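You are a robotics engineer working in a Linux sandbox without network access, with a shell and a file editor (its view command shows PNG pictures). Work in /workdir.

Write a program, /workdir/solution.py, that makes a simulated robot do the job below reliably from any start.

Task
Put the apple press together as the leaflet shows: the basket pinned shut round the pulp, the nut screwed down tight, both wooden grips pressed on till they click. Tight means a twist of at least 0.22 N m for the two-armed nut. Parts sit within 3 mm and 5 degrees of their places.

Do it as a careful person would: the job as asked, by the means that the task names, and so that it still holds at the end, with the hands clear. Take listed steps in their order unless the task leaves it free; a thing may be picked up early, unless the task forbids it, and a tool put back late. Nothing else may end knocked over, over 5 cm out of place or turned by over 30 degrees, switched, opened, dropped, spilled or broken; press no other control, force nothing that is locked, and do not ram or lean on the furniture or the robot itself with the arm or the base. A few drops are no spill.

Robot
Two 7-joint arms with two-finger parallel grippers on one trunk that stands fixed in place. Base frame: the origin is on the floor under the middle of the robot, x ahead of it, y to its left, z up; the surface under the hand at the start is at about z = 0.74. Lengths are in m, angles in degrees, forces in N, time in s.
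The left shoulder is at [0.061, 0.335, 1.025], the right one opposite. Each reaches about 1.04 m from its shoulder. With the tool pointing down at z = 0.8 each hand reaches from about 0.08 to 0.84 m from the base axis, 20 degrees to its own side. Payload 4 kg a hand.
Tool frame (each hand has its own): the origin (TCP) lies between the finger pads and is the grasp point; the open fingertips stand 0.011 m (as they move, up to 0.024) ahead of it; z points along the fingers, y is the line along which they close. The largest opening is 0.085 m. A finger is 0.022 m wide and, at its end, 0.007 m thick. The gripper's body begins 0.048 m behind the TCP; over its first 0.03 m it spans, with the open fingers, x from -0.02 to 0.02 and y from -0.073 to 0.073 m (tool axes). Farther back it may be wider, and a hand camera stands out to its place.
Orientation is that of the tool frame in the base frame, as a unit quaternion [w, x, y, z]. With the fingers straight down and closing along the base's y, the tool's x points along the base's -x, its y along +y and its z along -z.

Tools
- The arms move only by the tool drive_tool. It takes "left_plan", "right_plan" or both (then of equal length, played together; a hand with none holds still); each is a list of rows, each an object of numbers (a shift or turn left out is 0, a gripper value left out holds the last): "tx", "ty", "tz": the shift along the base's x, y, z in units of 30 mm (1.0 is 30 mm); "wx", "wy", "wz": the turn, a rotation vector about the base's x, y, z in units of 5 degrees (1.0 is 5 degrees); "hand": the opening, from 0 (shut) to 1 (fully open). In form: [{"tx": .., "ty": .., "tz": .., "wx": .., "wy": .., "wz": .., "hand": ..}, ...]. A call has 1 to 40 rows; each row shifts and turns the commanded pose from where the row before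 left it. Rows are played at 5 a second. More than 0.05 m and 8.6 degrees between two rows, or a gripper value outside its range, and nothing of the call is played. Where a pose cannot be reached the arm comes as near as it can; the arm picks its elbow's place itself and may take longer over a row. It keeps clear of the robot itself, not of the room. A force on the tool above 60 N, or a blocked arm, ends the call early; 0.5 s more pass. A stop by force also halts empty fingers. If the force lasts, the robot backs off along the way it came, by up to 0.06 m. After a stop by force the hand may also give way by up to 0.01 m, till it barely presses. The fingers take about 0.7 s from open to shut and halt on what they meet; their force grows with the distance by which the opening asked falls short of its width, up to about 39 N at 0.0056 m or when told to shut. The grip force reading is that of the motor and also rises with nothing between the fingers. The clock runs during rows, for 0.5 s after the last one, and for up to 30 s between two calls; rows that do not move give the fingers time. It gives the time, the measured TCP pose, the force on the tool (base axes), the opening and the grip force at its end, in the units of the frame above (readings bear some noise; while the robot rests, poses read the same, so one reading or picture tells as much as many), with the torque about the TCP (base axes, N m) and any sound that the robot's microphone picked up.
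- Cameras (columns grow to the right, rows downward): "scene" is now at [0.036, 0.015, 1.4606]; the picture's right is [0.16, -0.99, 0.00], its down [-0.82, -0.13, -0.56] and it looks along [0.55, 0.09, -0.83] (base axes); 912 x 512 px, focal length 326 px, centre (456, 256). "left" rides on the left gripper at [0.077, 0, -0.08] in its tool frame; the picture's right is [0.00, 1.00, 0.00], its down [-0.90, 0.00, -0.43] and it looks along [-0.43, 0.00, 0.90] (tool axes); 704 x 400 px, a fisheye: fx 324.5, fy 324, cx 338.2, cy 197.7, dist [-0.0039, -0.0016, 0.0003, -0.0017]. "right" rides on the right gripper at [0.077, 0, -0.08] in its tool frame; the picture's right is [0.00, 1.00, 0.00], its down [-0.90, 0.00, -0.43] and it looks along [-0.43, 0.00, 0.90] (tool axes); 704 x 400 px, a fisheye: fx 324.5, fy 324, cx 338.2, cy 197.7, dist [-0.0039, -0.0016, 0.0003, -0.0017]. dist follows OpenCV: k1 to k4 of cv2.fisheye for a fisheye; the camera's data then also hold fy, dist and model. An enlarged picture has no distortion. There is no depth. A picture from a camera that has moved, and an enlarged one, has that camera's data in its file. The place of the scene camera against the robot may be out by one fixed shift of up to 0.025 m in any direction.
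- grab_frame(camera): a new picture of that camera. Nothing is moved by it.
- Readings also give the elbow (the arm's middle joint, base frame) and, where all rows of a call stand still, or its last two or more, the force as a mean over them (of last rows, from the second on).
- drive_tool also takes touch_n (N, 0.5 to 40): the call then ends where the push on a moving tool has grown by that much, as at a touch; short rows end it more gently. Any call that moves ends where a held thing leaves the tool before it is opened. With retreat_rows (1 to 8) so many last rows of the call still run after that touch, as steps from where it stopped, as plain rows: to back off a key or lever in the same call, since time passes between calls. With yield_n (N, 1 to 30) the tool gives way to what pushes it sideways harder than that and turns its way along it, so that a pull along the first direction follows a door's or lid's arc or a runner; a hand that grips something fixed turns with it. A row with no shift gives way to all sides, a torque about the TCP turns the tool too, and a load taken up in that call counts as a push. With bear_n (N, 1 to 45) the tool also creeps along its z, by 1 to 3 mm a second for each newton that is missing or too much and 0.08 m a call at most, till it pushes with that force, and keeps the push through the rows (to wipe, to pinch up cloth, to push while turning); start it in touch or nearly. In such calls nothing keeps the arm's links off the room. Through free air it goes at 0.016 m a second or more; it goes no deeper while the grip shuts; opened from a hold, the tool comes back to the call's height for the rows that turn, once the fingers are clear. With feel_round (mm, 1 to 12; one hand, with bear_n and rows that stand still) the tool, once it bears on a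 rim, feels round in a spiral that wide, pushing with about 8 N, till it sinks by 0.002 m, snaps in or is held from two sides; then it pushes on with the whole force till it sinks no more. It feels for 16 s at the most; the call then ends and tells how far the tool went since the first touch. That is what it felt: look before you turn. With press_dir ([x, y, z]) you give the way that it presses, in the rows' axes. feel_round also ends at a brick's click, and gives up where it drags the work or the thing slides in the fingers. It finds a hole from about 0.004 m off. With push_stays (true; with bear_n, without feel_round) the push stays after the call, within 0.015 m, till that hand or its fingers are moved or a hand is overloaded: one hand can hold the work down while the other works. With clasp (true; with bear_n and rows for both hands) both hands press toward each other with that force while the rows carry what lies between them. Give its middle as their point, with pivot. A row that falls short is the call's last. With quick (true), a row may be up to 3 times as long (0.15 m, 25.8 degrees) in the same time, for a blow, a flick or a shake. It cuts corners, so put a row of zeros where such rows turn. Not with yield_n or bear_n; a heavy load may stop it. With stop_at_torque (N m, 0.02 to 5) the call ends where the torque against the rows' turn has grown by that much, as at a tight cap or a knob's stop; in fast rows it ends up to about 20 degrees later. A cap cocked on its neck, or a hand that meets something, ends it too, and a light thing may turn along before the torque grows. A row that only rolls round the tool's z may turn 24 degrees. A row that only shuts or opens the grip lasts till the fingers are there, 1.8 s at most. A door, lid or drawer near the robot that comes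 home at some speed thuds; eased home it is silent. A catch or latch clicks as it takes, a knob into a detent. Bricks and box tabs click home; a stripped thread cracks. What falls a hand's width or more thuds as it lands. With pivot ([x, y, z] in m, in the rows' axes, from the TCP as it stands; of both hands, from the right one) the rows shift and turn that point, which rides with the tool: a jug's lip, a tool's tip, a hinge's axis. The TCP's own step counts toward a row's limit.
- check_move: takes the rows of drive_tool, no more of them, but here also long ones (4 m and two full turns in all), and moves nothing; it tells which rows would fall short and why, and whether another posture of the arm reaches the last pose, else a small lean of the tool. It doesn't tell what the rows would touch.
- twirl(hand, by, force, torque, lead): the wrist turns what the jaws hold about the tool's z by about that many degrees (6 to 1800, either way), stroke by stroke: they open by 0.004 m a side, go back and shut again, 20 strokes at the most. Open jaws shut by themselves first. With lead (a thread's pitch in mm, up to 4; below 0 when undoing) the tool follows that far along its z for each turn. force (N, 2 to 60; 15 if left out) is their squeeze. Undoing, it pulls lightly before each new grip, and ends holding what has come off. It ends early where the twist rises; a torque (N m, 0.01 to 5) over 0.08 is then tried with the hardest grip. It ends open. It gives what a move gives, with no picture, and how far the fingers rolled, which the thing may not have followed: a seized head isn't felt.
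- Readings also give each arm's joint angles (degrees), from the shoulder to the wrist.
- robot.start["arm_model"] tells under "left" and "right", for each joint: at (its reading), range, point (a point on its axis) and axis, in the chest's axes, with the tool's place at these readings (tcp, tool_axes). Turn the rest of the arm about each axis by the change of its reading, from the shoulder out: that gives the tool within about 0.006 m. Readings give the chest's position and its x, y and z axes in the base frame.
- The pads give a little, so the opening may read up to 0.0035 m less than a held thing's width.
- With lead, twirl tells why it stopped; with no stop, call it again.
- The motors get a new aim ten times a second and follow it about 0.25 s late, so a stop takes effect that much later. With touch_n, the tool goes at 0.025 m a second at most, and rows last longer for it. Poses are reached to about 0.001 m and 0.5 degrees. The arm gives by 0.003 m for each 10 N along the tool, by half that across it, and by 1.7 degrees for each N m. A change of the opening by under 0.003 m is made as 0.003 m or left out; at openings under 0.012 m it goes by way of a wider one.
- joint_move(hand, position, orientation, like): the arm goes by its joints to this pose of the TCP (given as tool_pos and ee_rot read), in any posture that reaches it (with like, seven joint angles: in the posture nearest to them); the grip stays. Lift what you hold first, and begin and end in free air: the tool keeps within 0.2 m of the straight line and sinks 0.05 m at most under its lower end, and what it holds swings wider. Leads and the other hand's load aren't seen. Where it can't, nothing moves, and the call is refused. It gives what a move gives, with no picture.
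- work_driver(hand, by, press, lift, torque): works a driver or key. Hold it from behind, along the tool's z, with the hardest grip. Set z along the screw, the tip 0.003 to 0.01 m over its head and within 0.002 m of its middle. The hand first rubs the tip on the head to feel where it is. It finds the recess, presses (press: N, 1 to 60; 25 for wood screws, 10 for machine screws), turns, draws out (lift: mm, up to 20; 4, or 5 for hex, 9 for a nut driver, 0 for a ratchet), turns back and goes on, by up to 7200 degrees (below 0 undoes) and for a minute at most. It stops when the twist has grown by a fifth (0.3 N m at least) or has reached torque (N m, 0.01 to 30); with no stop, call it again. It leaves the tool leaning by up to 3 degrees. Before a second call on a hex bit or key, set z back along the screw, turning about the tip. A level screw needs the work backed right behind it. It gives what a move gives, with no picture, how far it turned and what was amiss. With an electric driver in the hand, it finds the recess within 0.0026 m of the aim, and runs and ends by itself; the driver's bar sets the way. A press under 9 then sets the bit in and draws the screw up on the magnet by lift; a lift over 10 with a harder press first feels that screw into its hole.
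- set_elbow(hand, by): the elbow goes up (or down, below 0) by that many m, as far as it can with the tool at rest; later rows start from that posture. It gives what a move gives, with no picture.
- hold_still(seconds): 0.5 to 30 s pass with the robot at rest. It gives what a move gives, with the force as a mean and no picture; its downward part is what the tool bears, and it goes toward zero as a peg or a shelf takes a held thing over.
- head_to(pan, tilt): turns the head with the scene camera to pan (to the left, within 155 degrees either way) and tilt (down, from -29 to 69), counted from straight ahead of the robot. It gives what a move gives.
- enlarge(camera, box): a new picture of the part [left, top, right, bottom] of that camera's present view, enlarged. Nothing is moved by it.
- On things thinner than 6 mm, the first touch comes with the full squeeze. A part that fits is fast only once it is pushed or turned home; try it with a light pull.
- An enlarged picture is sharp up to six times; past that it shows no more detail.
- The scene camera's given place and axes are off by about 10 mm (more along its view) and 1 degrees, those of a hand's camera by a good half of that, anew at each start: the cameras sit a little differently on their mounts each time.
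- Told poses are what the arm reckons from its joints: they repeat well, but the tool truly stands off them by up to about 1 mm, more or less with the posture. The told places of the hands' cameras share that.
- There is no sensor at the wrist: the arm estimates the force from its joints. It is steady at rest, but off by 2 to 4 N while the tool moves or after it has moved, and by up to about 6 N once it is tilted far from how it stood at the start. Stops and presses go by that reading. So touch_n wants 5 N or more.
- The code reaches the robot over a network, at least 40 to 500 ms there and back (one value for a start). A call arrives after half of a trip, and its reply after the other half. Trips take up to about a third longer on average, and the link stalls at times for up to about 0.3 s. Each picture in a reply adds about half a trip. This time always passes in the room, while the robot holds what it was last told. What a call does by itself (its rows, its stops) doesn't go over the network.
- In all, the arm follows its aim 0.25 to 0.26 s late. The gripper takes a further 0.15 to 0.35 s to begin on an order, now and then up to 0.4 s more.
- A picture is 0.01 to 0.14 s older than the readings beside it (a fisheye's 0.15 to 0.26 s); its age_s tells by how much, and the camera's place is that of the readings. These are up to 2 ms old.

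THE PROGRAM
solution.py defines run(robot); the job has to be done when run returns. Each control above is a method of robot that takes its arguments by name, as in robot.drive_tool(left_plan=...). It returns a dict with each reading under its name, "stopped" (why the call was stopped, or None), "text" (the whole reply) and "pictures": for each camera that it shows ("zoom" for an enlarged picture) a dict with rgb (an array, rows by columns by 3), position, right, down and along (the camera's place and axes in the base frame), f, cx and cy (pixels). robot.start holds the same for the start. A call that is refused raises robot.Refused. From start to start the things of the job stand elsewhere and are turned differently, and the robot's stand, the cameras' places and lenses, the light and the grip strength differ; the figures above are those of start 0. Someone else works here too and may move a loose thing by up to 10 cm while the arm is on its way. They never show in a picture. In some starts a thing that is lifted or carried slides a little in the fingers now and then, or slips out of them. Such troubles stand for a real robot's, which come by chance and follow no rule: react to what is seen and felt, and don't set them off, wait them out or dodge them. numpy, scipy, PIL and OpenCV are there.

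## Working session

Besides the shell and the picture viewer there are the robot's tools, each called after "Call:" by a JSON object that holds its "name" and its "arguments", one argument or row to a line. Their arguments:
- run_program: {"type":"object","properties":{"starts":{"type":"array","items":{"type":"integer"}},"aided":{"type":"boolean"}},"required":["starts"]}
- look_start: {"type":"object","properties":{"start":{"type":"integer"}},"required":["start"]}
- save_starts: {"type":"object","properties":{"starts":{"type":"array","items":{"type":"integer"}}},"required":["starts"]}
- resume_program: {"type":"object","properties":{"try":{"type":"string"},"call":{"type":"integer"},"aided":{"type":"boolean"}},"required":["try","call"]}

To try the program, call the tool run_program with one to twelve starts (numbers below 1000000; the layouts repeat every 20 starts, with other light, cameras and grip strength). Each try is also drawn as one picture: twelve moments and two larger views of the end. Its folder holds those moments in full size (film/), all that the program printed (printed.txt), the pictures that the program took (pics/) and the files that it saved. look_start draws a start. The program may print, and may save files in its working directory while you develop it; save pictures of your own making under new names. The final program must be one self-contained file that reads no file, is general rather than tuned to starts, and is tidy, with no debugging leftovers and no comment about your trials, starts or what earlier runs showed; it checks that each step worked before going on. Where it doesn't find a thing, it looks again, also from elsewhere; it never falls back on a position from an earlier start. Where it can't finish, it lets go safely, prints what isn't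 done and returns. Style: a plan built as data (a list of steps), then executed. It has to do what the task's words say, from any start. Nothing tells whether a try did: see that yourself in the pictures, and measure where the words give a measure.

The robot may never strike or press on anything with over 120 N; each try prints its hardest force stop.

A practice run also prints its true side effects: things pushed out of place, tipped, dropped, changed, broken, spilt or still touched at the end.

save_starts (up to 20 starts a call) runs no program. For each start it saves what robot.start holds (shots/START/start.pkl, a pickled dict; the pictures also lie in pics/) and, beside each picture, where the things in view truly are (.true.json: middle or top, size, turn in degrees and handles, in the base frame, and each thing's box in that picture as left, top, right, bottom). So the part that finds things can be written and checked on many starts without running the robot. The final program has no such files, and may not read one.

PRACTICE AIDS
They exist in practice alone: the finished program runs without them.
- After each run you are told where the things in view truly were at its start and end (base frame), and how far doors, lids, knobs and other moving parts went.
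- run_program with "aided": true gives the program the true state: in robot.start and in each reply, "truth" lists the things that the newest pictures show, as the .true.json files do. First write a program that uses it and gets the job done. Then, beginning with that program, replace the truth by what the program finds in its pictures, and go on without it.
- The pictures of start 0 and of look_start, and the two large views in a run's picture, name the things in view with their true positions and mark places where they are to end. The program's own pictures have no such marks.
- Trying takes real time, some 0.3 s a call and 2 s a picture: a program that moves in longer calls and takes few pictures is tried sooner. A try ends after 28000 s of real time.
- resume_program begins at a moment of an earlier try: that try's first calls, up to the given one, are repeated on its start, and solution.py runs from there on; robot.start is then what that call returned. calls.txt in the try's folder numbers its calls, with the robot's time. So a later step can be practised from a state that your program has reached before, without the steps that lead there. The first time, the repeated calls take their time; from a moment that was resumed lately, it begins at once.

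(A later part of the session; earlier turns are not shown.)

```bash
cd /workdir; cat dev/p1_shapes.py; cat dev/chaos.py; cat dev/dbg.py
```

```text
"""Puts the apple press together as its leaflet shows.

Every part is known by its shape and colours. The hand cameras find the parts by these models, on
the table, in the fingers and on the press. PLAN, at the end of the file, lists the leaflet's steps.
Lengths are in m and angles in degrees, unless a name or a comment says otherwise.
"""
from copy import copy
from dataclasses import dataclass
from functools import cache
from itertools import combinations, pairwise

import cv2
import numpy as np
from scipy.spatial import cKDTree
from scipy.spatial.transform import Rotation

MM = 0.001
TABLE = 0.74
X, Y, Z = np.eye(3)


# ---------------------------------------------------------------------------------------- poses

def pose(place=(0, 0, 0), turn=(0, 0, 0)):
    """A 4 x 4 pose from a place and a rotation vector."""
    result = np.eye(4)
    result[:3, :3] = Rotation.from_rotvec(np.asarray(turn, float), degrees=True).as_matrix()
    result[:3, 3] = place
    return result


def at(x, y, z, yaw=0):
    """A level pose, in mm."""
    return pose(np.array([x, y, z]) * MM, yaw * Z)


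def raised(frame, by):
    return pose(by * Z) @ frame


def levelled(frame, height):
    return raised(frame, height - frame[2, 3])


def pivoted(frame, point, turn):
    return pose(point, turn) @ pose(-point) @ frame


def inverse(frame):
    return np.linalg.inv(frame)


def carry(frame, points):
    """Points given in a frame, as seen from outside it."""
    return np.asarray(points) @ frame[:3, :3].T + frame[:3, 3]


def unit(vectors):
    return vectors / np.maximum(np.linalg.norm(vectors, axis=-1, keepdims=True), 1e-12)


def wrap(angle):
    return (angle + 180) % 360 - 180


def bearing(vector):
    return np.degrees(np.arctan2(vector[1], vector[0]))


def toward(angle):
    return np.array([np.cos(np.radians(angle)), np.sin(np.radians(angle)), 0])


def angle_between(a, b):
    return np.degrees(np.arccos(np.clip(unit(a) @ unit(b), -1, 1)))


def swing(a, b):
    """The rotation vector that takes direction a to direction b by the shortest way."""
    return unit(np.cross(a, b)) * angle_between(a, b)


def tilt(frame):
    return angle_between(frame[:3, 2], Z)


def apart(a, b):
    """The distance between two poses, seen from above."""
    return np.linalg.norm(a[:2, 3] - b[:2, 3])


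# --------------------------------------------------------------------------------------- shapes

@dataclass
class Piece:
    """A closed solid: a cross-section (second axis of grid) swept along a path (first axis)."""
    grid: np.ndarray
    colour: str
    traced: bool = True


def capped(grid):
    """Closes both ends of an open sweep."""
    first, last = (np.broadcast_to(end.mean(0), end.shape)[None] for end in (grid[0], grid[-1]))
    return np.concatenate([first, grid, last])


def lathe(colour, profile, at=(0, 0), arc=None, traced=True):
    """A solid of revolution; profile lists (radius, height) in mm, outward and then upward."""
    radius, height = np.array(profile, float).T
    start, end = arc or (0, 360)
    count = int(np.ceil((end - start) / 360 * (8 * np.sqrt(radius.max()) if traced else 20)))
    angles = np.radians(np.linspace(start, end, count + 1))[:, None]
    grid = np.stack([at[0] + radius * np.cos(angles), at[1] + radius * np.sin(angles),
                     height + 0 * angles], -1) * MM
    return Piece(capped(grid) if arc else grid[:-1], colour, traced)


def block(colour, xs, ys, zs, traced=True):
    """A box between the given bounds, in mm."""
    (x0, x1), (y0, y1), (z0, z1) = sorted(xs), sorted(ys), sorted(zs)
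    grid = [[(x0, y, z0), (x1, y, z0), (x1, y, z1), (x0, y, z1)] for y in (y0, y1)]
    return Piece(capped(np.array(grid, float) * MM), colour, traced)


def cover(quads, spacing):
    """Points all over some faces."""
    points = []
    for a, b, c, d in quads:
        s, t = (np.linspace(0, 1, 2 + int(np.linalg.norm(side) / spacing))[:, None] for side in (b - a, d - a))
        points += [(1 - k) * (a + s * (b - a)) + k * (d + s * (c - d)) for k in t]
    points = np.concatenate(points)
    return points[np.unique(np.round(points / spacing), axis=0, return_index=True)[1]]


class Shape:
    """The faces of some pieces, points on those faces, and points along the edges between them."""

    def __init__(self, *pieces, spacing=2 * MM):
        quads, colours, edges = [], [], []
        for piece in pieces:
            a = piece.grid
            b, d = np.roll(a, -1, 0), np.roll(a, -1, 1)
            corners = np.stack([a, b, np.roll(b, -1, 1), d], 2)
            area = np.cross(corners[:, :, 2] - a, d - b)
            real = np.linalg.norm(area, axis=2) > 1e-10
            normal = unit(area)
            quads.append(corners[real])
            colours += [piece.colour] * real.sum()
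            for end, axis in ((b, 1), (d, 0)) if piece.traced else ():
                keep = real & np.roll(real, 1, axis) & (np.linalg.norm(end - a, axis=2) > 1e-6)
                for p, q, n, m in zip(a[keep], end[keep], normal[keep], np.roll(normal, 1, axis)[keep]):
                    count = max(1, round(np.linalg.norm(q - p) / spacing)) if n @ m < 0.9999 else 0
                    edges += [(p + (q - p) * (i + 0.5) / count, unit(q - p), n, m, piece.colour)
                              for i in range(count)]
        self.quads, self.colours = np.concatenate(quads), np.array(colours)
        self.normals = unit(np.cross(self.quads[:, 2] - self.quads[:, 0], self.quads[:, 3] - self.quads[:, 1]))
        self.points, self.tangents, self.left, self.right, self.edge_colours = (
            np.array([edge[i] for edge in edges]) for i in range(5))
        self.corners, self.cloud = self.quads.reshape(-1, 3), cover(self.quads, 2 * spacing)
        self.middle = (self.corners.min(0) + self.corners.max(0)) / 2
        self.radius = np.linalg.norm(self.cloud - self.middle, axis=1).max()

    def lowest(self, frame):
        return carry(frame, self.corners)[:, 2].min()

    def hides(self, eye, points):
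        """Which points lie behind this shape, seen from eye (all in the shape's frame)."""
        front = ((eye - self.quads[:, 0]) * self.normals).sum(1) > 0
        quads, normals = self.quads[front] - eye, self.normals[front]
        rays = (points - eye).astype(np.float32)
        hit = rays @ normals.T < (quads[:, 0] * normals).sum(1) - 0.3 * MM
        for i in range(4):
            hit &= rays @ np.cross(quads[:, i], quads[:, (i + 1) % 4]).T.astype(np.float32) <= 0
        return hit.any(1)


def basket_half(eye_colour, low, high):
    eye = [(3.75, low), (8, low), (8, high), (5.3, high), (3.75, high - 1.3)]
    return Shape(
        *(lathe("wood", [(56.5, 0), (64, 0), (64, 85), (56.5, 85)], arc=(a - 8.8, a + 8.8))
          for a in range(-80, 81, 20)),
        *(lathe("black", [(64, z), (65.7, z), (65.7, z + 13), (64, z + 13)], arc=(-88, 88), traced=False)
          for z in (14, 58)),
        *(lathe(eye_colour, eye, at=(0, y)) for y in (-80, 80)),
        spacing=3 * MM)


def ring(colour, radius, height, bevel):
    return Shape(lathe(colour, [
        (9, 1.5), (10.5, 0), (radius - bevel, 0), (radius, bevel), (radius, height - bevel),
        (radius - bevel, height), (10.5, height), (9, height - 1.5)]))


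# The press's x axis points along the spout, a basket half's to its middle stave, the nut's along an arm.
PAN = Shape(
    lathe("red", [(87, 30), (92, 30), (92, 42.2), (87, 42.8)], arc=(6, 354)),
    lathe("red", [(0, 24), (88, 24), (88, 30), (0, 30)], traced=False),
    block("red", (88, 118), (-9, 9), (26, 30), traced=False),
    *(block("red", (91, 118.5), (side * 9, side * 12.5), (26, 40)) for side in (-1, 1)),
    lathe("pulp", [(0, 30), (54, 30), (54, 85), (49, 90), (0, 90)], traced=False),
    lathe("steel", [(0, 90), (7.8, 90), (7.8, 177), (0, 177)], traced=False),
    lathe("steel", [(0, 177), (8, 177), (8, 178), (5.5, 181.5), (0, 181.5)]),
    spacing=3 * MM)
SPOUT = Shape(block("red", (95, 118.5), (-12.5, 12.5), (26, 40)))
BLACK_HALF = basket_half("black", 45, 58.4)
RED_HALF = basket_half("red", 59.3, 73)
PIN = Shape(
    lathe("steel", [(0, 0), (1.5, 0), (3, 3), (3, 32), (0, 32)]),
    lathe("brass", [(0, 32), (7.5, 32), (7.5, 52), (5.5, 54), (0, 54)]), spacing=1 * MM)
HOLDER = Shape(block("wood", (-25, 25), (-25, 25), (0, 36)))
DISC = Shape(lathe("wood", [(9.2, 0), (54, 0), (54.3, 11.5), (53.5, 13), (20, 13), (20, 32), (9.2, 32)]))
SPACER = ring("brown", 25, 15, 1)
WASHER = ring("steel", 19, 8, 0.4)
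NUT = Shape(
    lathe("red", [(8.3, 0), (15.5, 0), (15.5, 24), (9.4, 24), (8.3, 22.8)]),
    *(block("red", (side * 15, side * 45), (-5.8, 5.8), (9, 17)) for side in (-1, 1)),
    *(lathe("red", [(0, 10), (9, 10), (9, 19), (0, 19)], at=(x, 0)) for x in (-53, 53)),
    *(lathe("steel", [(0, 19), (4, 19), (4, 38), (2.7, 40), (0, 40)], at=(x, 0)) for x in (-53, 53)))
GRIP = Shape(lathe("wood", [(4.3, 0), (10, 0), (10, 20), (12, 25), (12, 37), (9, 42), (0, 42), (0, 21), (4.3, 21)]),
             spacing=1.5 * MM)
LEAFLET = Shape(Piece(capped(np.array(
    [[(-96, y, 0), (-94, y, 0), (40, y, 265), (38, y, 265)] for y in (-210, 210)]) * MM), "paper"), spacing=10 * MM)


def fingertip(opening):
    """How far the fingertips stand ahead of the TCP: they swing on a link as they open."""
    return np.sqrt(0.0575 ** 2 - (opening / 2 - 0.0058) ** 2) - 0.0332


@cache
def hand_shape(opening, whole=True):
    """The fingers and the palm in the tool frame, at an opening in mm; with whole, also the wrist and its fittings."""
    gap, tip = opening / 2, fingertip(opening * MM) / MM
    boxes = [((-20, 20), (-40, 40), (-80, -48))]
    for side in (-1, 1):
        boxes += [((-11.5, 11.5), (side * gap, side * (gap + 8)), (tip - 20, tip)),
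                  ((-13, 13), (side * gap, side * (gap + 15)), (tip - 38, tip - 18)),
                  ((-19, 19), (side * gap, side * (gap + 33)), (tip - 62, tip - 38)),
                  ((-19, 19), (side * 20, side * (62 + 0.28 * gap)), (-80, tip - 62))]
    if whole:
        boxes += [((-40, 40), (-45, 45), (-140, -78)), ((-55, 55), (-55, 55), (-330, -140)),
                  ((40, 97), (-20, 20), (-115, -82)), ((40, 100), (-62, 62), (-190, -125)),
                  ((-55, -40), (-22, 22), (-140, -83))]
    return Shape(*(block("black", *box, traced=False) for box in boxes), spacing=4 * MM)


# ===== dev: forced drops =====
_CH = dict(p=0.6, lo=0.115, hi=9, done=set(), rng=None, names=None)
_lower0, _drive0 = Bench.lower, Hand.drive
def _lower(s, seat):
    h, name = s.hand, s.hand.load.name
    if _CH["rng"] is None: _CH["rng"] = np.random.default_rng(int(h.robot.start["pictures"]["scene"]["rgb"].sum()) + _CH.get("seed", 0))
    if name not in _CH["done"] and (not _CH["names"] or name in _CH["names"]) and _CH["rng"].random() < _CH["p"]: _CH["armed"] = s
    _CH["done"].add(name)
    try: _lower0(s, seat)
    finally: _CH["armed"] = None
def _drive(h, rows, **o):
    b = _CH.get("armed")
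    if b and h.load:
        _CH["armed"] = b if len(rows) == 40 else None
        P = h.load.middle + np.cumsum([[r.get(k, 0) * .03 for k in ("tx", "ty", "tz")] for r in rows], 0)
        d = np.linalg.norm(P[:, :2] - b.pan.frame[:2, 3], axis=1) - (0.04 if "half" in h.load.name and _CH["lo"] > .1 else 0)
        ok = [i for i in range(len(rows) - 2) if _CH["lo"] < d[min(i + 2, len(d) - 1)] < _CH["hi"]]
        if ok:
            k = int(_CH["rng"].choice(ok)); rows = [dict(r) for r in (rows + [{"tx": 0.}] * 6)[:min(k + 7, 40)]]
            rows[k]["hand"] = float((h.opening + .007) / WIDEST); rows[min(k + 4, len(rows) - 1)]["hand"] = 0.
            note("CHAOS", h.load.name, "row", k, np.round(P[k + 2] * 1000), "r %.0f" % (d[k + 2] * 1000))
            part = h.load; _drive0(h, rows); h.load = None; part.known = False
            raise Trouble("the %s was dropped" % part.name)
    return _drive0(h, rows, **o)
Bench.lower, Hand.drive = _lower, _drive


# ===== development wrapper =====
import pickle as _pk, time as _tm, traceback as _tb, os as _os
np.set_printoptions(precision=2, suppress=True, linewidth=220)
_ST = {"t": 0.0, "truth": None, "n": 0, "rec": [], "log": "log.txt", "pics": 0}
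def note(*a):
    with open(_ST["log"], "a") as f: __import__("builtins").print("%6.1f" % _ST["t"], *a, file=f)
def _truth_frame(t):
    n=t['name']; c=np.array([*t['centre'][:2],t['foot_top_z'][0]]); y=t['yaw']
    if 'pan' in n: return 'PAN',pose(c+.0131*toward(y+90),Z*(y-90))
    if 'half' in n: return ('BLACK_HALF' if 'black' in n else 'RED_HALF'),pose(c-.028*toward(y+90),Z*(y+90))
    for k,s in (('holder','HOLDER'),('brass','PIN'),('disc','DISC'),('spacer','SPACER'),('washer','WASHER'),('nut','NUT'),('grip','GRIP'),('leaflet','LEAFLET')):
        if k in n: return s,pose(c,Z*(y+90*(s=='LEAFLET')))
    return None,None
def _watch(r):
    seen = _ST.setdefault("seen", [])
    for t in r["truth"]:
        c = np.array(t["centre"]); same = [u for u in seen if u["name"] == t["name"]]
        near = min(same, key=lambda u: np.linalg.norm(c - u["centre"]), default=None)
        if near and np.linalg.norm(c - near["centre"]) < .004 and abs(near["tilt"] - t["tilt"]) < 4: continue
        held = any(h + "_tool_pos" in r and r[h + "_grasp_force"] > 8 and np.linalg.norm(c - r[h + "_tool_pos"]) < .075 for h in ("left", "right"))
        if held or "left_tool_pos" not in r: continue
        if _ST["n"] > 40: note("      TRUTH", t["name"], np.round(c * 1000), "tilt", t["tilt"], "yaw", t["yaw"], "foot", t["foot_top_z"][0])
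        seen.append(t)
class _Spy:
    def __init__(s, robot): s._r = robot; s.start = robot.start; s.Refused = getattr(robot, "Refused", RuntimeError)
    def __getattr__(s, name):
        def f(**k):
            r = getattr(s._r, name)(**k); _ST["n"] += 1; _ST["t"] = r.get("time_s", _ST["t"])
            if r.get("truth"): _ST["truth"] = r["truth"]; _watch(r)
            q = dict(r); q["pictures"] = {c: {**p, "rgb": cv2.imencode(".png", p["rgb"], [cv2.IMWRITE_PNG_COMPRESSION, 1])[1]} for c, p in (r.get("pictures") or {}).items()}
            _ST["rec"].append((name, k, q))
            h = k.get("hand") or k.get("camera") or ("left" if "left_plan" in k else "right")
            extra = [l[:150] for l in r["text"].split("\n") if l and not l.startswith(("left_", "right_", "chest", "head", "time_s", "left joints", "right joints"))]
            if name == "enlarge": return r
            if h + "_tool_pos" not in r: note("#%d" % _ST["n"], name, extra); return r
            w, x, y, z = r[h + "_ee_rot"]; T = pose(r[h + "_tool_pos"], Rotation.from_quat([x, y, z, w]).as_rotvec(degrees=True)); l, yw = lean_and_yaw(T)
            o = {a: b for a, b in k.items() if not a.endswith("_plan") and a != "hand"}
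            note("    #%d" % _ST["n"], name[:5], h[0], np.round(T[:3, 3] * 1000, 1), "yaw %.1f lean %.1f" % (yw, np.linalg.norm(l)), "F", r[h + "_ft_force"], "w", r[h + "_grip_width"], "j7", r[h + "_joint angles"][6], o or "", extra or "")
            return r
        return f
_refine = refine
def refine(views, shape, start, *a, **k):
    t0 = _tm.time(); fit = _refine(views, shape, start, *a, **k)
    nm = [n for n, s in globals().items() if s is shape and n.isupper()]; nm = nm[0] if nm else "?"; out = ""
    c = [(t, _truth_frame(t)[1]) for t in _ST["truth"] or [] if _truth_frame(t)[0] == nm]
    if c:
        t, T = min(c, key=lambda x: np.linalg.norm(x[1][:3, 3] - fit.frame[:3, 3]))
        out = "| true-err %s yaw %.1f truetilt %s" % (np.round((fit.frame[:3, 3] - T[:3, 3]) * 1000, 1), wrap(bearing(fit.frame[:3, 0]) - bearing(T[:3, 0])), t["tilt"])
    note("  fit #%d" % _ST["n"], nm, "q %.2f" % fit.quality, np.round(fit.frame[:3, 3] * 1000, 1), "yaw %.1f tilt %.1f" % (bearing(fit.frame[:3, 0]), tilt(fit.frame)), "d", np.round((fit.frame[:3, 3] - start[:3, 3]) * 1000, 1), out)
    if "hook" in _ST: _ST["hook"](views, shape, start, fit, a, k)
    return fit
_print = __import__("builtins").print
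def print(*a):
    _print(*a)
    if _ST.get("live"): note("SAY", *a)
def _wrap(cls, name, show):
    f = getattr(cls, name)
    def g(s, *a, **k):
        t0 = _tm.process_time(); r = f(s, *a, **k); note("  >", name, *show(s, a, k, r), "cpu %.1f" % (_tm.process_time() - t0)); return r
    setattr(cls, name, g)
def _acc(s, a, k, r):
    view, part, fit = a[:3]
    n = [len(visible_edges(view, part.shape, fit.frame, 300, b).points) for b in ([view.fingers, *s.scenery(part)], ())]
    return part.name, "%.2f" % r, "q %.2f" % fit.quality, "score %.2f" % contrast(view, part.shape, fit.frame, grid(), .7 * part.kind.margin * MM)[0], "share %.2f" % (n[0] / max(n[1], 1)), "tilt %.0f" % tilt(fit.frame), np.round(carry(fit.frame, part.shape.middle) * 1000), k or ""
_wrap(Bench, "evidence", _acc)
_wrap(Bench, "inspect", lambda s, a, k, r: (a[0].name, r) + ((a[0].middle * 1000, "tilt %.0f" % tilt(a[0].frame)) if a[0].frame is not None else ()))
_wrap(Bench, "sits", lambda s, a, k, r: (a[0].name, r, (inverse(s.seat_pose(a[1])) @ a[0].frame)[:3, 3] * 1000, "tilt %.1f" % tilt(a[0].frame)))
_wrap(Bench, "see_load", lambda s, a, k, r: (r, inverse(s.hand.hold)[:3, 3] * 1000))
_wrap(Bench, "plan", lambda s, a, k, r: (a[0].name, r and (r[0].side, "pitch %.0f" % (180 - tilt(r[1].tool)), "wrist %.0f" % r[0].wrist(a[0].frame @ r[1].tool), "strain %.2f" % r[0].strain(a[0].frame @ r[1].tool))))
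_attempt = attempt
def attempt(bench, action, *a):
    def f(bench, *a):
        note("STEP", action.__name__, a[:1], bench.setbacks, "call", _ST["n"])
        _ST.setdefault("states", []).append(dict(n=_ST["n"], step=[i for i, s in enumerate(PLAN) if s[1] is action and s[2][:1] == a[:1]], parts={k: (p.frame, p.known, p.fitted) for k, p in bench.parts.items()}, mounts={k: h.mount for k, h in bench.hands.items()}, tables={k: h.table for k, h in bench.hands.items()}, hand=bench.hand and bench.hand.side))
        return action(bench, *a)
    return _attempt(bench, f, *a)
_run = run
def run(robot):
    _ST["live"] = True
    try: _run(_Spy(robot))
    except Exception: note(_tb.format_exc()); _print(_tb.format_exc())
    finally:
        if "hook" not in _ST: _pk.dump((dict(robot.start), _ST["rec"]), open("rec.pkl", "wb")); _pk.dump(_ST.get("states"), open("states.pkl", "wb"))
```

```bash
cd /workdir; cat dev/p2_vision.py dev/p3_motion.py
```

```text
# --------------------------------------------------------------------------------------- vision

# Middle and spread of log(red / green), log(blue / green) and log(brightness), in a picture
# that is balanced so that the table reads TABLE_RGB.
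TABLE_RGB = np.array([120, 150, 120])
COLOURS = {
    "table": ((-0.21, -0.21, -0.2), (0.035, 0.06, 0.6)),
    "wood": ((0.24, -0.5, -0.6), (0.1, 0.12, 0.6)),
    "brown": ((0.28, -0.31, -0.9), (0.12, 0.09, 0.35)),
    "red": ((0.88, -0.18, -1.0), (0.27, 0.12, 0.6)),
    "black": ((-0.06, -0.14, -1.8), (0.09, 0.1, 0.45)),
    "steel": ((-0.05, -0.15, -0.2), (0.04, 0.07, 0.5)),
    "brass": ((0.17, -1.15, -0.6), (0.16, 0.23, 0.6)),
    "paper": ((-0.04, -0.13, 0.25), (0.05, 0.07, 0.3)),
}


def table_colour(rgb, expected=None):
    """The colour of the table in a picture: of its green pixels, or of those with the expected hue."""
    pixels = rgb[::4, ::4].reshape(-1, 3).astype(float)
    pixels = pixels[pixels.min(1) > 50]
    if expected is None:
        return np.median(pixels[pixels.argmax(1) == 1], 0)
    alike = pixels[np.ptp(np.log(pixels / expected), axis=1) < 0.06]
    return expected * np.median(alike / expected) if len(alike) > rgb.size / 500 else expected


def sample(image, pixels):
    flat = pixels.reshape(-1, pixels.shape[-2], 2).astype(np.float32)
    values = cv2.remap(image, flat, None, cv2.INTER_LINEAR, borderMode=cv2.BORDER_REPLICATE)
    return values.reshape(pixels.shape[:-1] + image.shape[2:])


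class View:
    """An enlarged picture with its camera. mount corrects the camera's told pose; fingers is (shape, pose)."""

    def __init__(self, picture, mount, table, fingers):
        self.lens, self.mount, self.fingers = picture, mount, fingers
        self.told = np.eye(4)
        self.told[:3] = np.column_stack([picture[key] for key in ("right", "down", "along", "position")])
        self.rgb = cv2.GaussianBlur((picture["rgb"] * TABLE_RGB / table + 6).astype(np.float32), (0, 0), 0.9)
        red, green, blue = np.moveaxis(self.rgb, 2, 0)
        self.features = np.log(np.stack([red / green, blue / green, (red + green + blue) / 408], 2))
        self.maps = {}

    @property
    def eye(self):
        return (self.told @ self.mount)[:3, 3]

    def project(self, points, change=np.eye(4)):
        lens, seen = self.lens, carry(inverse(self.told @ self.mount @ change), points)
        return seen[..., :2] / np.maximum(seen[..., 2:], MM) * lens["f"] + (lens["cx"], lens["cy"])

    def shows(self, points):
        pixels = self.project(points)
        return ((pixels > 3) & (pixels < np.array(self.rgb.shape[1::-1]) - 4)).all(-1)

    def likeness(self, colour):
        """How well each pixel agrees with a colour, from 0 to 1."""
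        if colour not in self.maps:
            middle, spread = np.array(COLOURS[colour], np.float32)
            self.maps[colour] = 1 / (1 + ((((self.features - middle) / spread) ** 2).sum(2) / 7) ** 3)
        return self.maps[colour]


@dataclass
class Edges:
    """Points on the visible edges of a shape; rim marks those on its outline."""
    points: np.ndarray
    outward: np.ndarray
    colours: np.ndarray
    rim: np.ndarray


def some(items, most):
    """About so many of the items, spread evenly but in step with no pattern among them."""
    return items[np.arange(len(items)) * 0.618034 % 1 * len(items) < most]


def visible_edges(view, shape, frame, most, blockers=()):
    eye = carry(inverse(frame), view.eye)
    rays = unit(eye - shape.points)
    left, right = (rays * shape.left).sum(1), (rays * shape.right).sum(1)
    rim = left * right < 0
    crease = (np.minimum(left, right) > 0.1) & ((shape.left * shape.right).sum(1) < 0.8)
    across = np.cross(shape.tangents, rays)
    chosen = np.flatnonzero((rim | crease) & (np.linalg.norm(across, axis=1) > 0.25))
    chosen = chosen[view.shows(carry(frame, shape.points[chosen]))] if blockers else chosen
    chosen = some(chosen, most)
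    for other, place in [(shape, frame), *blockers]:
        there = inverse(place) @ frame
        chosen = chosen[~other.hides(carry(there, eye), carry(there, shape.points[chosen]))]
    across = unit(across[chosen])
    across *= np.sign((across * (shape.left + shape.right)[chosen]).sum(1) + 1e-9)[:, None]
    return Edges(shape.points[chosen], across, shape.edge_colours[chosen], rim[chosen])


def contrast(view, shape, frame, shifts, margin):
    """For each shift of a shape: how well each of its colours ends, and the table begins, along its outline."""
    edges = visible_edges(view, shape, frame, 300)
    eye = carry(inverse(frame), view.eye)
    inside, outside = (edges.points + side * margin * edges.outward for side in (-1, 1))
    outline = edges.rim & shape.hides(eye, 2 * inside - eye) & ~shape.hides(eye, 2 * outside - eye)
    # Upright steel mirrors the table, so it only counts where there is nothing else.
    colours = set(edges.colours[outline]) - {"steel"} or set(edges.colours[outline])
    scores, weights = [np.zeros(len(shifts))], [1e-6]
    for colour in sorted(colours):
        group = np.flatnonzero(outline & (edges.colours == colour))
        weights.append(np.sqrt(len(group)))
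        group = some(group, 32)
        inner, outer = (view.project(carry(frame, side[group]) + shifts[:, None]) for side in (inside, outside))
        own, other = view.likeness(colour), (1 - view.likeness(colour) + view.likeness("table")) / 2
        scores.append(np.log((sample(own, inner) * sample(other, outer)).mean(1) + 0.02))
    return np.exp(np.average(scores, 0, weights)) * bool(colours)


def grid(reach=0, step=1):
    """Level shifts on a square lattice that reaches so far each way."""
    ticks = step * np.arange(-round(reach / step), round(reach / step) + 1)
    return np.stack(np.meshgrid(ticks, ticks, 0), -1).reshape(-1, 3)


def search(view, shape, frames, shifts, margin):
    """The best places of a shape among all frames and shifts, as (score, pose), best first."""
    found = []
    for frame in frames:
        scores = contrast(view, shape, frame, shifts, margin)
        for _ in range(3):
            best = scores.argmax()
            found.append((scores[best], pose(shifts[best]) @ frame))
            scores[np.linalg.norm(shifts - shifts[best], axis=1) < shape.radius] = -1
    distinct = []
    for score, frame in sorted(found, key=lambda item: -item[0]):
        middle = carry(frame, shape.middle)
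        if all(np.linalg.norm(middle - carry(other, shape.middle)) > 0.6 * shape.radius for _, other in distinct):
            distinct.append((score, frame))
    return distinct


def match_edges(view, frame, edges, reach):
    """Looks across each edge for the picture's own. Gives pixels, normals, pixels a metre and strengths."""
    points = carry(frame, edges.points)
    pixels = view.project(points)
    normals = (view.project(carry(frame, edges.points + MM * edges.outward)) - pixels) / MM
    scales = np.linalg.norm(normals, axis=1)
    normals = unit(normals)
    width = max(reach * np.median(scales), 1.5)
    steps = np.arange(-int(2 * width) - 8, int(2 * width) + 9) / 2
    line = pixels[:, None] + normals[:, None] * steps[:, None]
    rgb = sample(view.rgb, line)
    slope = np.linalg.norm(np.roll(rgb, -2, 1) - np.roll(rgb, 2, 1), axis=2)
    slope[:, :2] = slope[:, -2:] = 0
    strength = slope / (0.05 * rgb.mean(2) + 4)
    peak = (slope >= np.roll(slope, 1, 1)) & (slope >= np.roll(slope, -1, 1)) & (abs(steps) <= width)
    score = peak * strength ** 2 / (strength ** 2 + 1)
    for colour in np.unique(edges.colours):
        group = edges.colours == colour
        own = sample(view.likeness(colour) - 0.5 * view.likeness("table"), line[group])
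        score[group] *= 0.6 + 0.25 * np.roll(own, 6, 1) - 0.15 * np.roll(own, -6, 1) * edges.rim[group, None]
    rows, best = np.arange(len(points)), (score * np.exp(-(steps / width) ** 2)).argmax(1).clip(1, len(steps) - 2)
    before, at, after = (slope[rows, best + i] for i in (-1, 0, 1))
    offsets = steps[best] + np.clip((before - after) / np.minimum(before - 2 * at + after, -1e-6), -1, 1) / 4
    return pixels + normals * offsets[:, None], normals, scales, score[rows, best] * view.shows(points)


@dataclass
class Fit:
    """A pose, the share of the shape's edges that the pictures bear out, and the camera's correction."""
    frame: np.ndarray
    quality: float
    change: np.ndarray


def refine(views, shape, start, spread, axes=np.eye(4), blockers=(), reach=4 * MM, mount_spread=(0,) * 6):
    """Fits a shape's edges to pictures. spread: how far it may shift (mm) and turn about the given axes."""
    centre = axes.copy()
    centre[:3, 3] = carry(start, shape.middle)
    spreads = np.array([*spread, *mount_spread]) * np.tile([MM, MM, MM, 1, 1, 1], 2)
    free = np.eye(12)[spreads > 0] * spreads

    def unpack(values):
        v = values @ free
        return centre @ pose(v[:3], v[3:6]) @ inverse(centre) @ start, pose(v[6:9], v[9:])

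    def misses(values):
        frame, change = unpack(values)
        return np.concatenate([((view.project(carry(frame, edges.points), change) - pixels) * normals).sum(1) / scales
                               for view, edges, (pixels, normals, scales, _) in matches])

    values = np.zeros(len(free))
    for width in np.repeat(np.geomspace(reach, 0.8 * MM, 5), 2):
        frame, change = unpack(values)
        matches = []
        for view in views:
            moved = copy(view)
            moved.mount = view.mount @ change
            edges = visible_edges(moved, shape, frame, 700, [view.fingers, *blockers])
            if len(edges.points) < 8:
                return Fit(start, 0, np.eye(4))
            matches.append((view, edges, match_edges(moved, frame, edges, width)))
        scales, strengths = (np.concatenate([match[2][i] for match in matches]) for i in (2, 3))
        noise = np.maximum(width / 3, 0.6 / scales)
        slopes = np.array([misses(values + 1e-3 * step) - misses(values) for step in np.eye(len(free))]).T * 1e3
        for _ in range(3):
            miss = misses(values)
            weights = strengths / (noise ** 2 + miss ** 2) * 60 * len(views) / len(miss)
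            pulls = slopes.T * weights
            values -= np.linalg.solve(pulls @ slopes + np.eye(len(free)), pulls @ miss + values)
    agreed = np.minimum(strengths / 0.4, 1) * (abs(misses(values)) < 0.4 * MM + 0.7 / scales)
    frame, change = unpack(values)
    return Fit(frame, agreed.mean(), change)


def locate_pan(views, around, reach):
    """The pan's pose, to a few mm, from pictures whose cameras may disagree by as much."""
    places = [search(view, PAN, [around], grid(reach, 3 * MM), 6 * MM)[0][1][:3, 3] for view in views]
    spout = max(range(0, 360, 3), key=lambda yaw: sum(
        contrast(view, SPOUT, pose(place, yaw * Z), grid(), 5 * MM)[0] for view, place in zip(views, places)))
    return pose(np.mean(places, 0), spout * Z)


# ---------------------------------------------------------------------------------------- hands

SHOULDERS = {"left": np.array([0.061, 0.335, 1.025]), "right": np.array([0.061, -0.335, 1.025])}
UPPER_ARM, FOREARM, WRIST_TO_TCP = 0.4208, 0.3143, 0.3095
CAMERA = pose((0.077, 0, -0.08)) @ pose(turn=-25.5 * Y) @ pose(turn=90 * Z)
WIDEST = 0.085
MIDLINE = 0.08  # each hand keeps to its own side of this y where it can
EASY_JOINTS = [-30, 20, 0, 80, 0, 85, 15]


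class Trouble(Exception):
    """Something went wrong; another attempt may mend it."""


def pointing(yaw, pitch=0):
    """The tool pointing down with its camera toward yaw + 180; pitch leans its body away from the camera."""
    return pose(turn=yaw * Z) @ pose(turn=(180 + pitch) * Y)


def backed(tool, by):
    return tool @ pose(-by * Z)


def camera_over(point, height, yaw, pitch):
    """The tool's pose that has its camera straight over a point, at a height."""
    tool = pointing(yaw, pitch)
    return pose(np.array([point[0], point[1], height]) - (tool @ CAMERA)[:3, 3]) @ tool


def camera_on(point, distance, tool):
    """A tool's pose, shifted so that its camera has a point at a distance, clear of the fingers."""
    return pose(point - carry(tool @ CAMERA, distance * unit(Z - 0.14 * Y))) @ tool


def lean_and_yaw(tool):
    lean = swing(-Z, tool[:3, 2])
    return lean, bearing(-(pose(turn=-lean) @ tool)[:3, 0])


def headroom(tool, opening):
    """How far a hand could sink before its fingertips touch the table or its body comes close to it."""
    corners = hand_shape(round(opening / MM)).corners
    return min(carry(tool, corners)[:, 2] - 0.06 * (fingertip(opening) - corners[:, 2])) - TABLE


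def drive_row(start, end):
    shift = (end[:3, 3] - start[:3, 3]) / 0.03
    turn = Rotation.from_matrix(end[:3, :3] @ start[:3, :3].T).as_rotvec(degrees=True) / 5
    return dict(zip(("tx", "ty", "tz", "wx", "wy", "wz"), map(float, (*shift, *turn))))


class Hand:
    """One arm with its gripper and camera. readings is shared by both hands and holds the newest reply.

    load is the part in the fingers, hold its pose in the tool frame; snaps counts the snaps heard.
    """

    def __init__(self, robot, side, readings):
        self.robot, self.side, self.readings = robot, side, readings
        self.shoulder = SHOULDERS[side]
        self.mount = np.eye(4)
        self.table = table_colour(readings["pictures"][side]["rgb"])
        self.load = self.hold = None
        self.snaps = 0

    @property
    def tool(self):
        w, x, y, z = self.readings[f"{self.side}_ee_rot"]
        return pose(self.readings[f"{self.side}_tool_pos"], Rotation.from_quat([x, y, z, w]).as_rotvec(degrees=True))

    @property
    def opening(self):
        return self.readings[f"{self.side}_grip_width"]

    @property
    def torque(self):
        """The torque on the tool about the vertical."""
        return self.readings[f"{self.side}_moment"][2]

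    @property
    def body(self):
        """Points all over the hand and its load, in the tool frame."""
        points = hand_shape(round(self.opening / MM)).cloud
        return np.concatenate([points, carry(self.hold, self.load.shape.cloud)]) if self.load else points

    @property
    def joints(self):
        return self.readings[f"{self.side}_joint angles"]

    @property
    def twisted(self):
        """Whether the shoulder has wound itself round toward the end of its range."""
        return max(abs(self.joints[0]), abs(self.joints[2])) > 120

    def easy_yaw(self, point):
        """The tool's yaw over a point that leaves the last joint in the middle of its range."""
        return bearing(point[:2] - self.shoulder[:2]) + 180

    def wrist(self, tool):
        """Roughly how far the last joint stands from the middle of its range at a pose."""
        return wrap(lean_and_yaw(tool)[1] - self.easy_yaw(tool[:3, 3]))

    def strain(self, tool):
        """How hard a pose is on the arm; over 2 it is too near the trunk, or the end of its reach or of a joint."""
        wrist = backed(tool, WRIST_TO_TCP)[:3, 3]
        stretch, along = np.linalg.norm(wrist - self.shoulder), unit(wrist - self.shoulder)
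        across = max((MIDLINE - wrist[1]) * np.sign(self.shoulder[1]), 0)
        from_trunk = max(np.hypot(wrist[0], max(abs(wrist[1]) - 0.3, 0)), 0.05)
        cosine = np.clip((FOREARM ** 2 + stretch ** 2 - UPPER_ARM ** 2) / (2 * FOREARM * stretch), -1, 1)
        forearm = cosine * along - np.sqrt(1 - cosine ** 2) * unit(Z - along * along[2])
        bend, roll = angle_between(forearm, tool[:3, 2]), self.wrist(tool)
        return (((stretch - 0.495) / 0.21) ** 8 + ((bend - 62) / 45) ** 8 + (roll / 130) ** 8
                + (roll / 300) ** 2 + (across / 0.22) ** 2 + (0.16 / from_trunk) ** 6)

    def call(self, control, **arguments):
        """Calls a control of the robot, and notices when the load is lost."""
        try:
            reply = getattr(self.robot, control)(**arguments)
        except self.robot.Refused as refusal:
            raise Trouble(f"{control} was refused: {refusal}") from refusal
        self.readings.update(reply)
        self.snaps += any("heard" in line and "snap" in line for line in reply["text"].splitlines())
        if part := self.load:
            part.frame = self.tool @ self.hold
            if self.opening < 3 * MM or "left the tool" in reply["text"]:
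                self.load, part.known = None, False
                raise Trouble(f"the {part.name} slipped out of the fingers")
        return reply

    def drive(self, rows, **options):
        """Plays some rows. Tells whether they all ran, with no stop and none out of reach."""
        reply = self.call("drive_tool", **{f"{self.side}_plan": rows}, **options)
        return not reply["stopped"] and "out of reach" not in reply["text"]

    def path(self, start, goal, step):
        """Poses along a straight line, turning the way round that the wrist's range allows."""
        (lean, yaw), (last_lean, last_yaw) = lean_and_yaw(start), lean_and_yaw(goal)
        shift, turn = goal[:3, 3] - start[:3, 3], wrap(last_yaw - yaw)
        if abs(turn) > 20:
            rough = self.wrist(goal) - self.joints[6] * (1 if self.side == "right" else -1)
            turn = rough + wrap(turn - rough)
        count = int(max(np.linalg.norm(shift) / step, (abs(turn) + np.linalg.norm(last_lean - lean)) / 8)) + 1
        return [pose(start[:3, 3] + k * shift, lean + k * (last_lean - lean)) @ pointing(yaw + k * turn)
                for k in np.linspace(0, 1, count + 1)]

    def follow(self, goals, step, **options):
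        """Goes straight from goal to goal and settles. Tells whether it got through without a stop."""
        poses = [self.tool]
        for goal in goals:
            poses += self.path(poses[-1], goal, step)[1:]
        rows = [drive_row(*pair) for pair in pairwise(poses + poses[-1:] * 2)]
        return all(self.drive(rows[i:i + 40], **options) for i in range(0, len(rows), 40))

    def move(self, *goals, step=0.02):
        if not self.follow(goals, step):
            raise Trouble(f"the {self.side} arm was stopped on its way")

    def feel(self, goal, step=3 * MM, force=6):
        """Goes slowly toward a pose until it touches something. Gives the distance that is left."""
        self.follow([goal], step, touch_n=force)
        return np.linalg.norm(goal[:3, 3] - self.tool[:3, 3])

    def jump(self, goal):
        """Goes to a pose by the joints and into an easy posture, on a way that isn't known beforehand."""
        x, y, z, w = map(float, Rotation.from_matrix(goal[:3, :3]).as_quat())
        self.call("joint_move", hand=self.side, position=goal[:3, 3].tolist(), orientation=[w, x, y, z],
                  like=EASY_JOINTS)

    def roll(self, by, step=6, **options):
        """Turns about the vertical. Tells whether it got through without a stop."""
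        count = int(abs(by) / step) + 1
        return self.drive([{"wz": float(by / count / 5)}] * count + [{"wz": 0.0}], **options)

    def spread(self, opening):
        self.load = None
        self.drive([{"hand": float(min(opening / WIDEST, 1))}])

    def look(self, point, half):
        """An enlarged picture that shows a point and so much room round it."""
        seen = carry(inverse(self.tool @ CAMERA), point)
        middle = (338, 198) + 324 * unit(seen[:2]) * np.radians(angle_between(seen, Z))
        size = np.clip(324 * np.arctan(half / np.linalg.norm(seen)), 45, 200)
        middle = np.clip(middle, size, np.array([704, 400]) - size)
        reply = self.call("enlarge", camera=self.side, box=[int(edge) for edge in (*middle - size, *middle + size)])
        picture = reply["pictures"]["zoom"]
        fingers = hand_shape(round(self.opening / MM), False), self.tool
        return View(picture, self.mount, table_colour(picture["rgb"], self.table), fingers)


class Room:
    """The free room over the table between some things, given as (shape, pose)."""

    def __init__(self, things):
        self.tree = cKDTree(np.concatenate([carry(frame, shape.cloud) for shape, frame in things] + [-Z[None]]))
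        self.crowdings = {}

    def gaps(self, points, most):
        return np.minimum(self.tree.query(points, distance_upper_bound=most)[0], most)

    def clear(self, tool, body, margin):
        """The lowest pose, from this one up, at which a body keeps a margin from everything."""
        while True:
            points = carry(tool, body)
            if min(self.gaps(points, margin).min(), points[:, 2].min() - TABLE) >= margin:
                return tool
            tool = raised(tool, 0.007)

    def crowding(self, tool, width, opening):
        """How cramped a hand is that opens from a width: 0 with room to spare, infinite where it would touch."""
        key = (*tool[:3].round(3).flat, width, opening)
        if key not in self.crowdings:
            self.crowdings[key] = np.inf
            if headroom(tool, width) > -2.5 * MM:
                cloud = hand_shape(round(opening / MM)).cloud
                gaps = self.gaps(carry(tool, cloud[cloud[:, 2] < fingertip(opening) - 6 * MM]), 0.015)
                if gaps.min() > 3 * MM:
                    self.crowdings[key] = 300 * ((0.015 - gaps) ** 2).sum()
        return self.crowdings[key]
```

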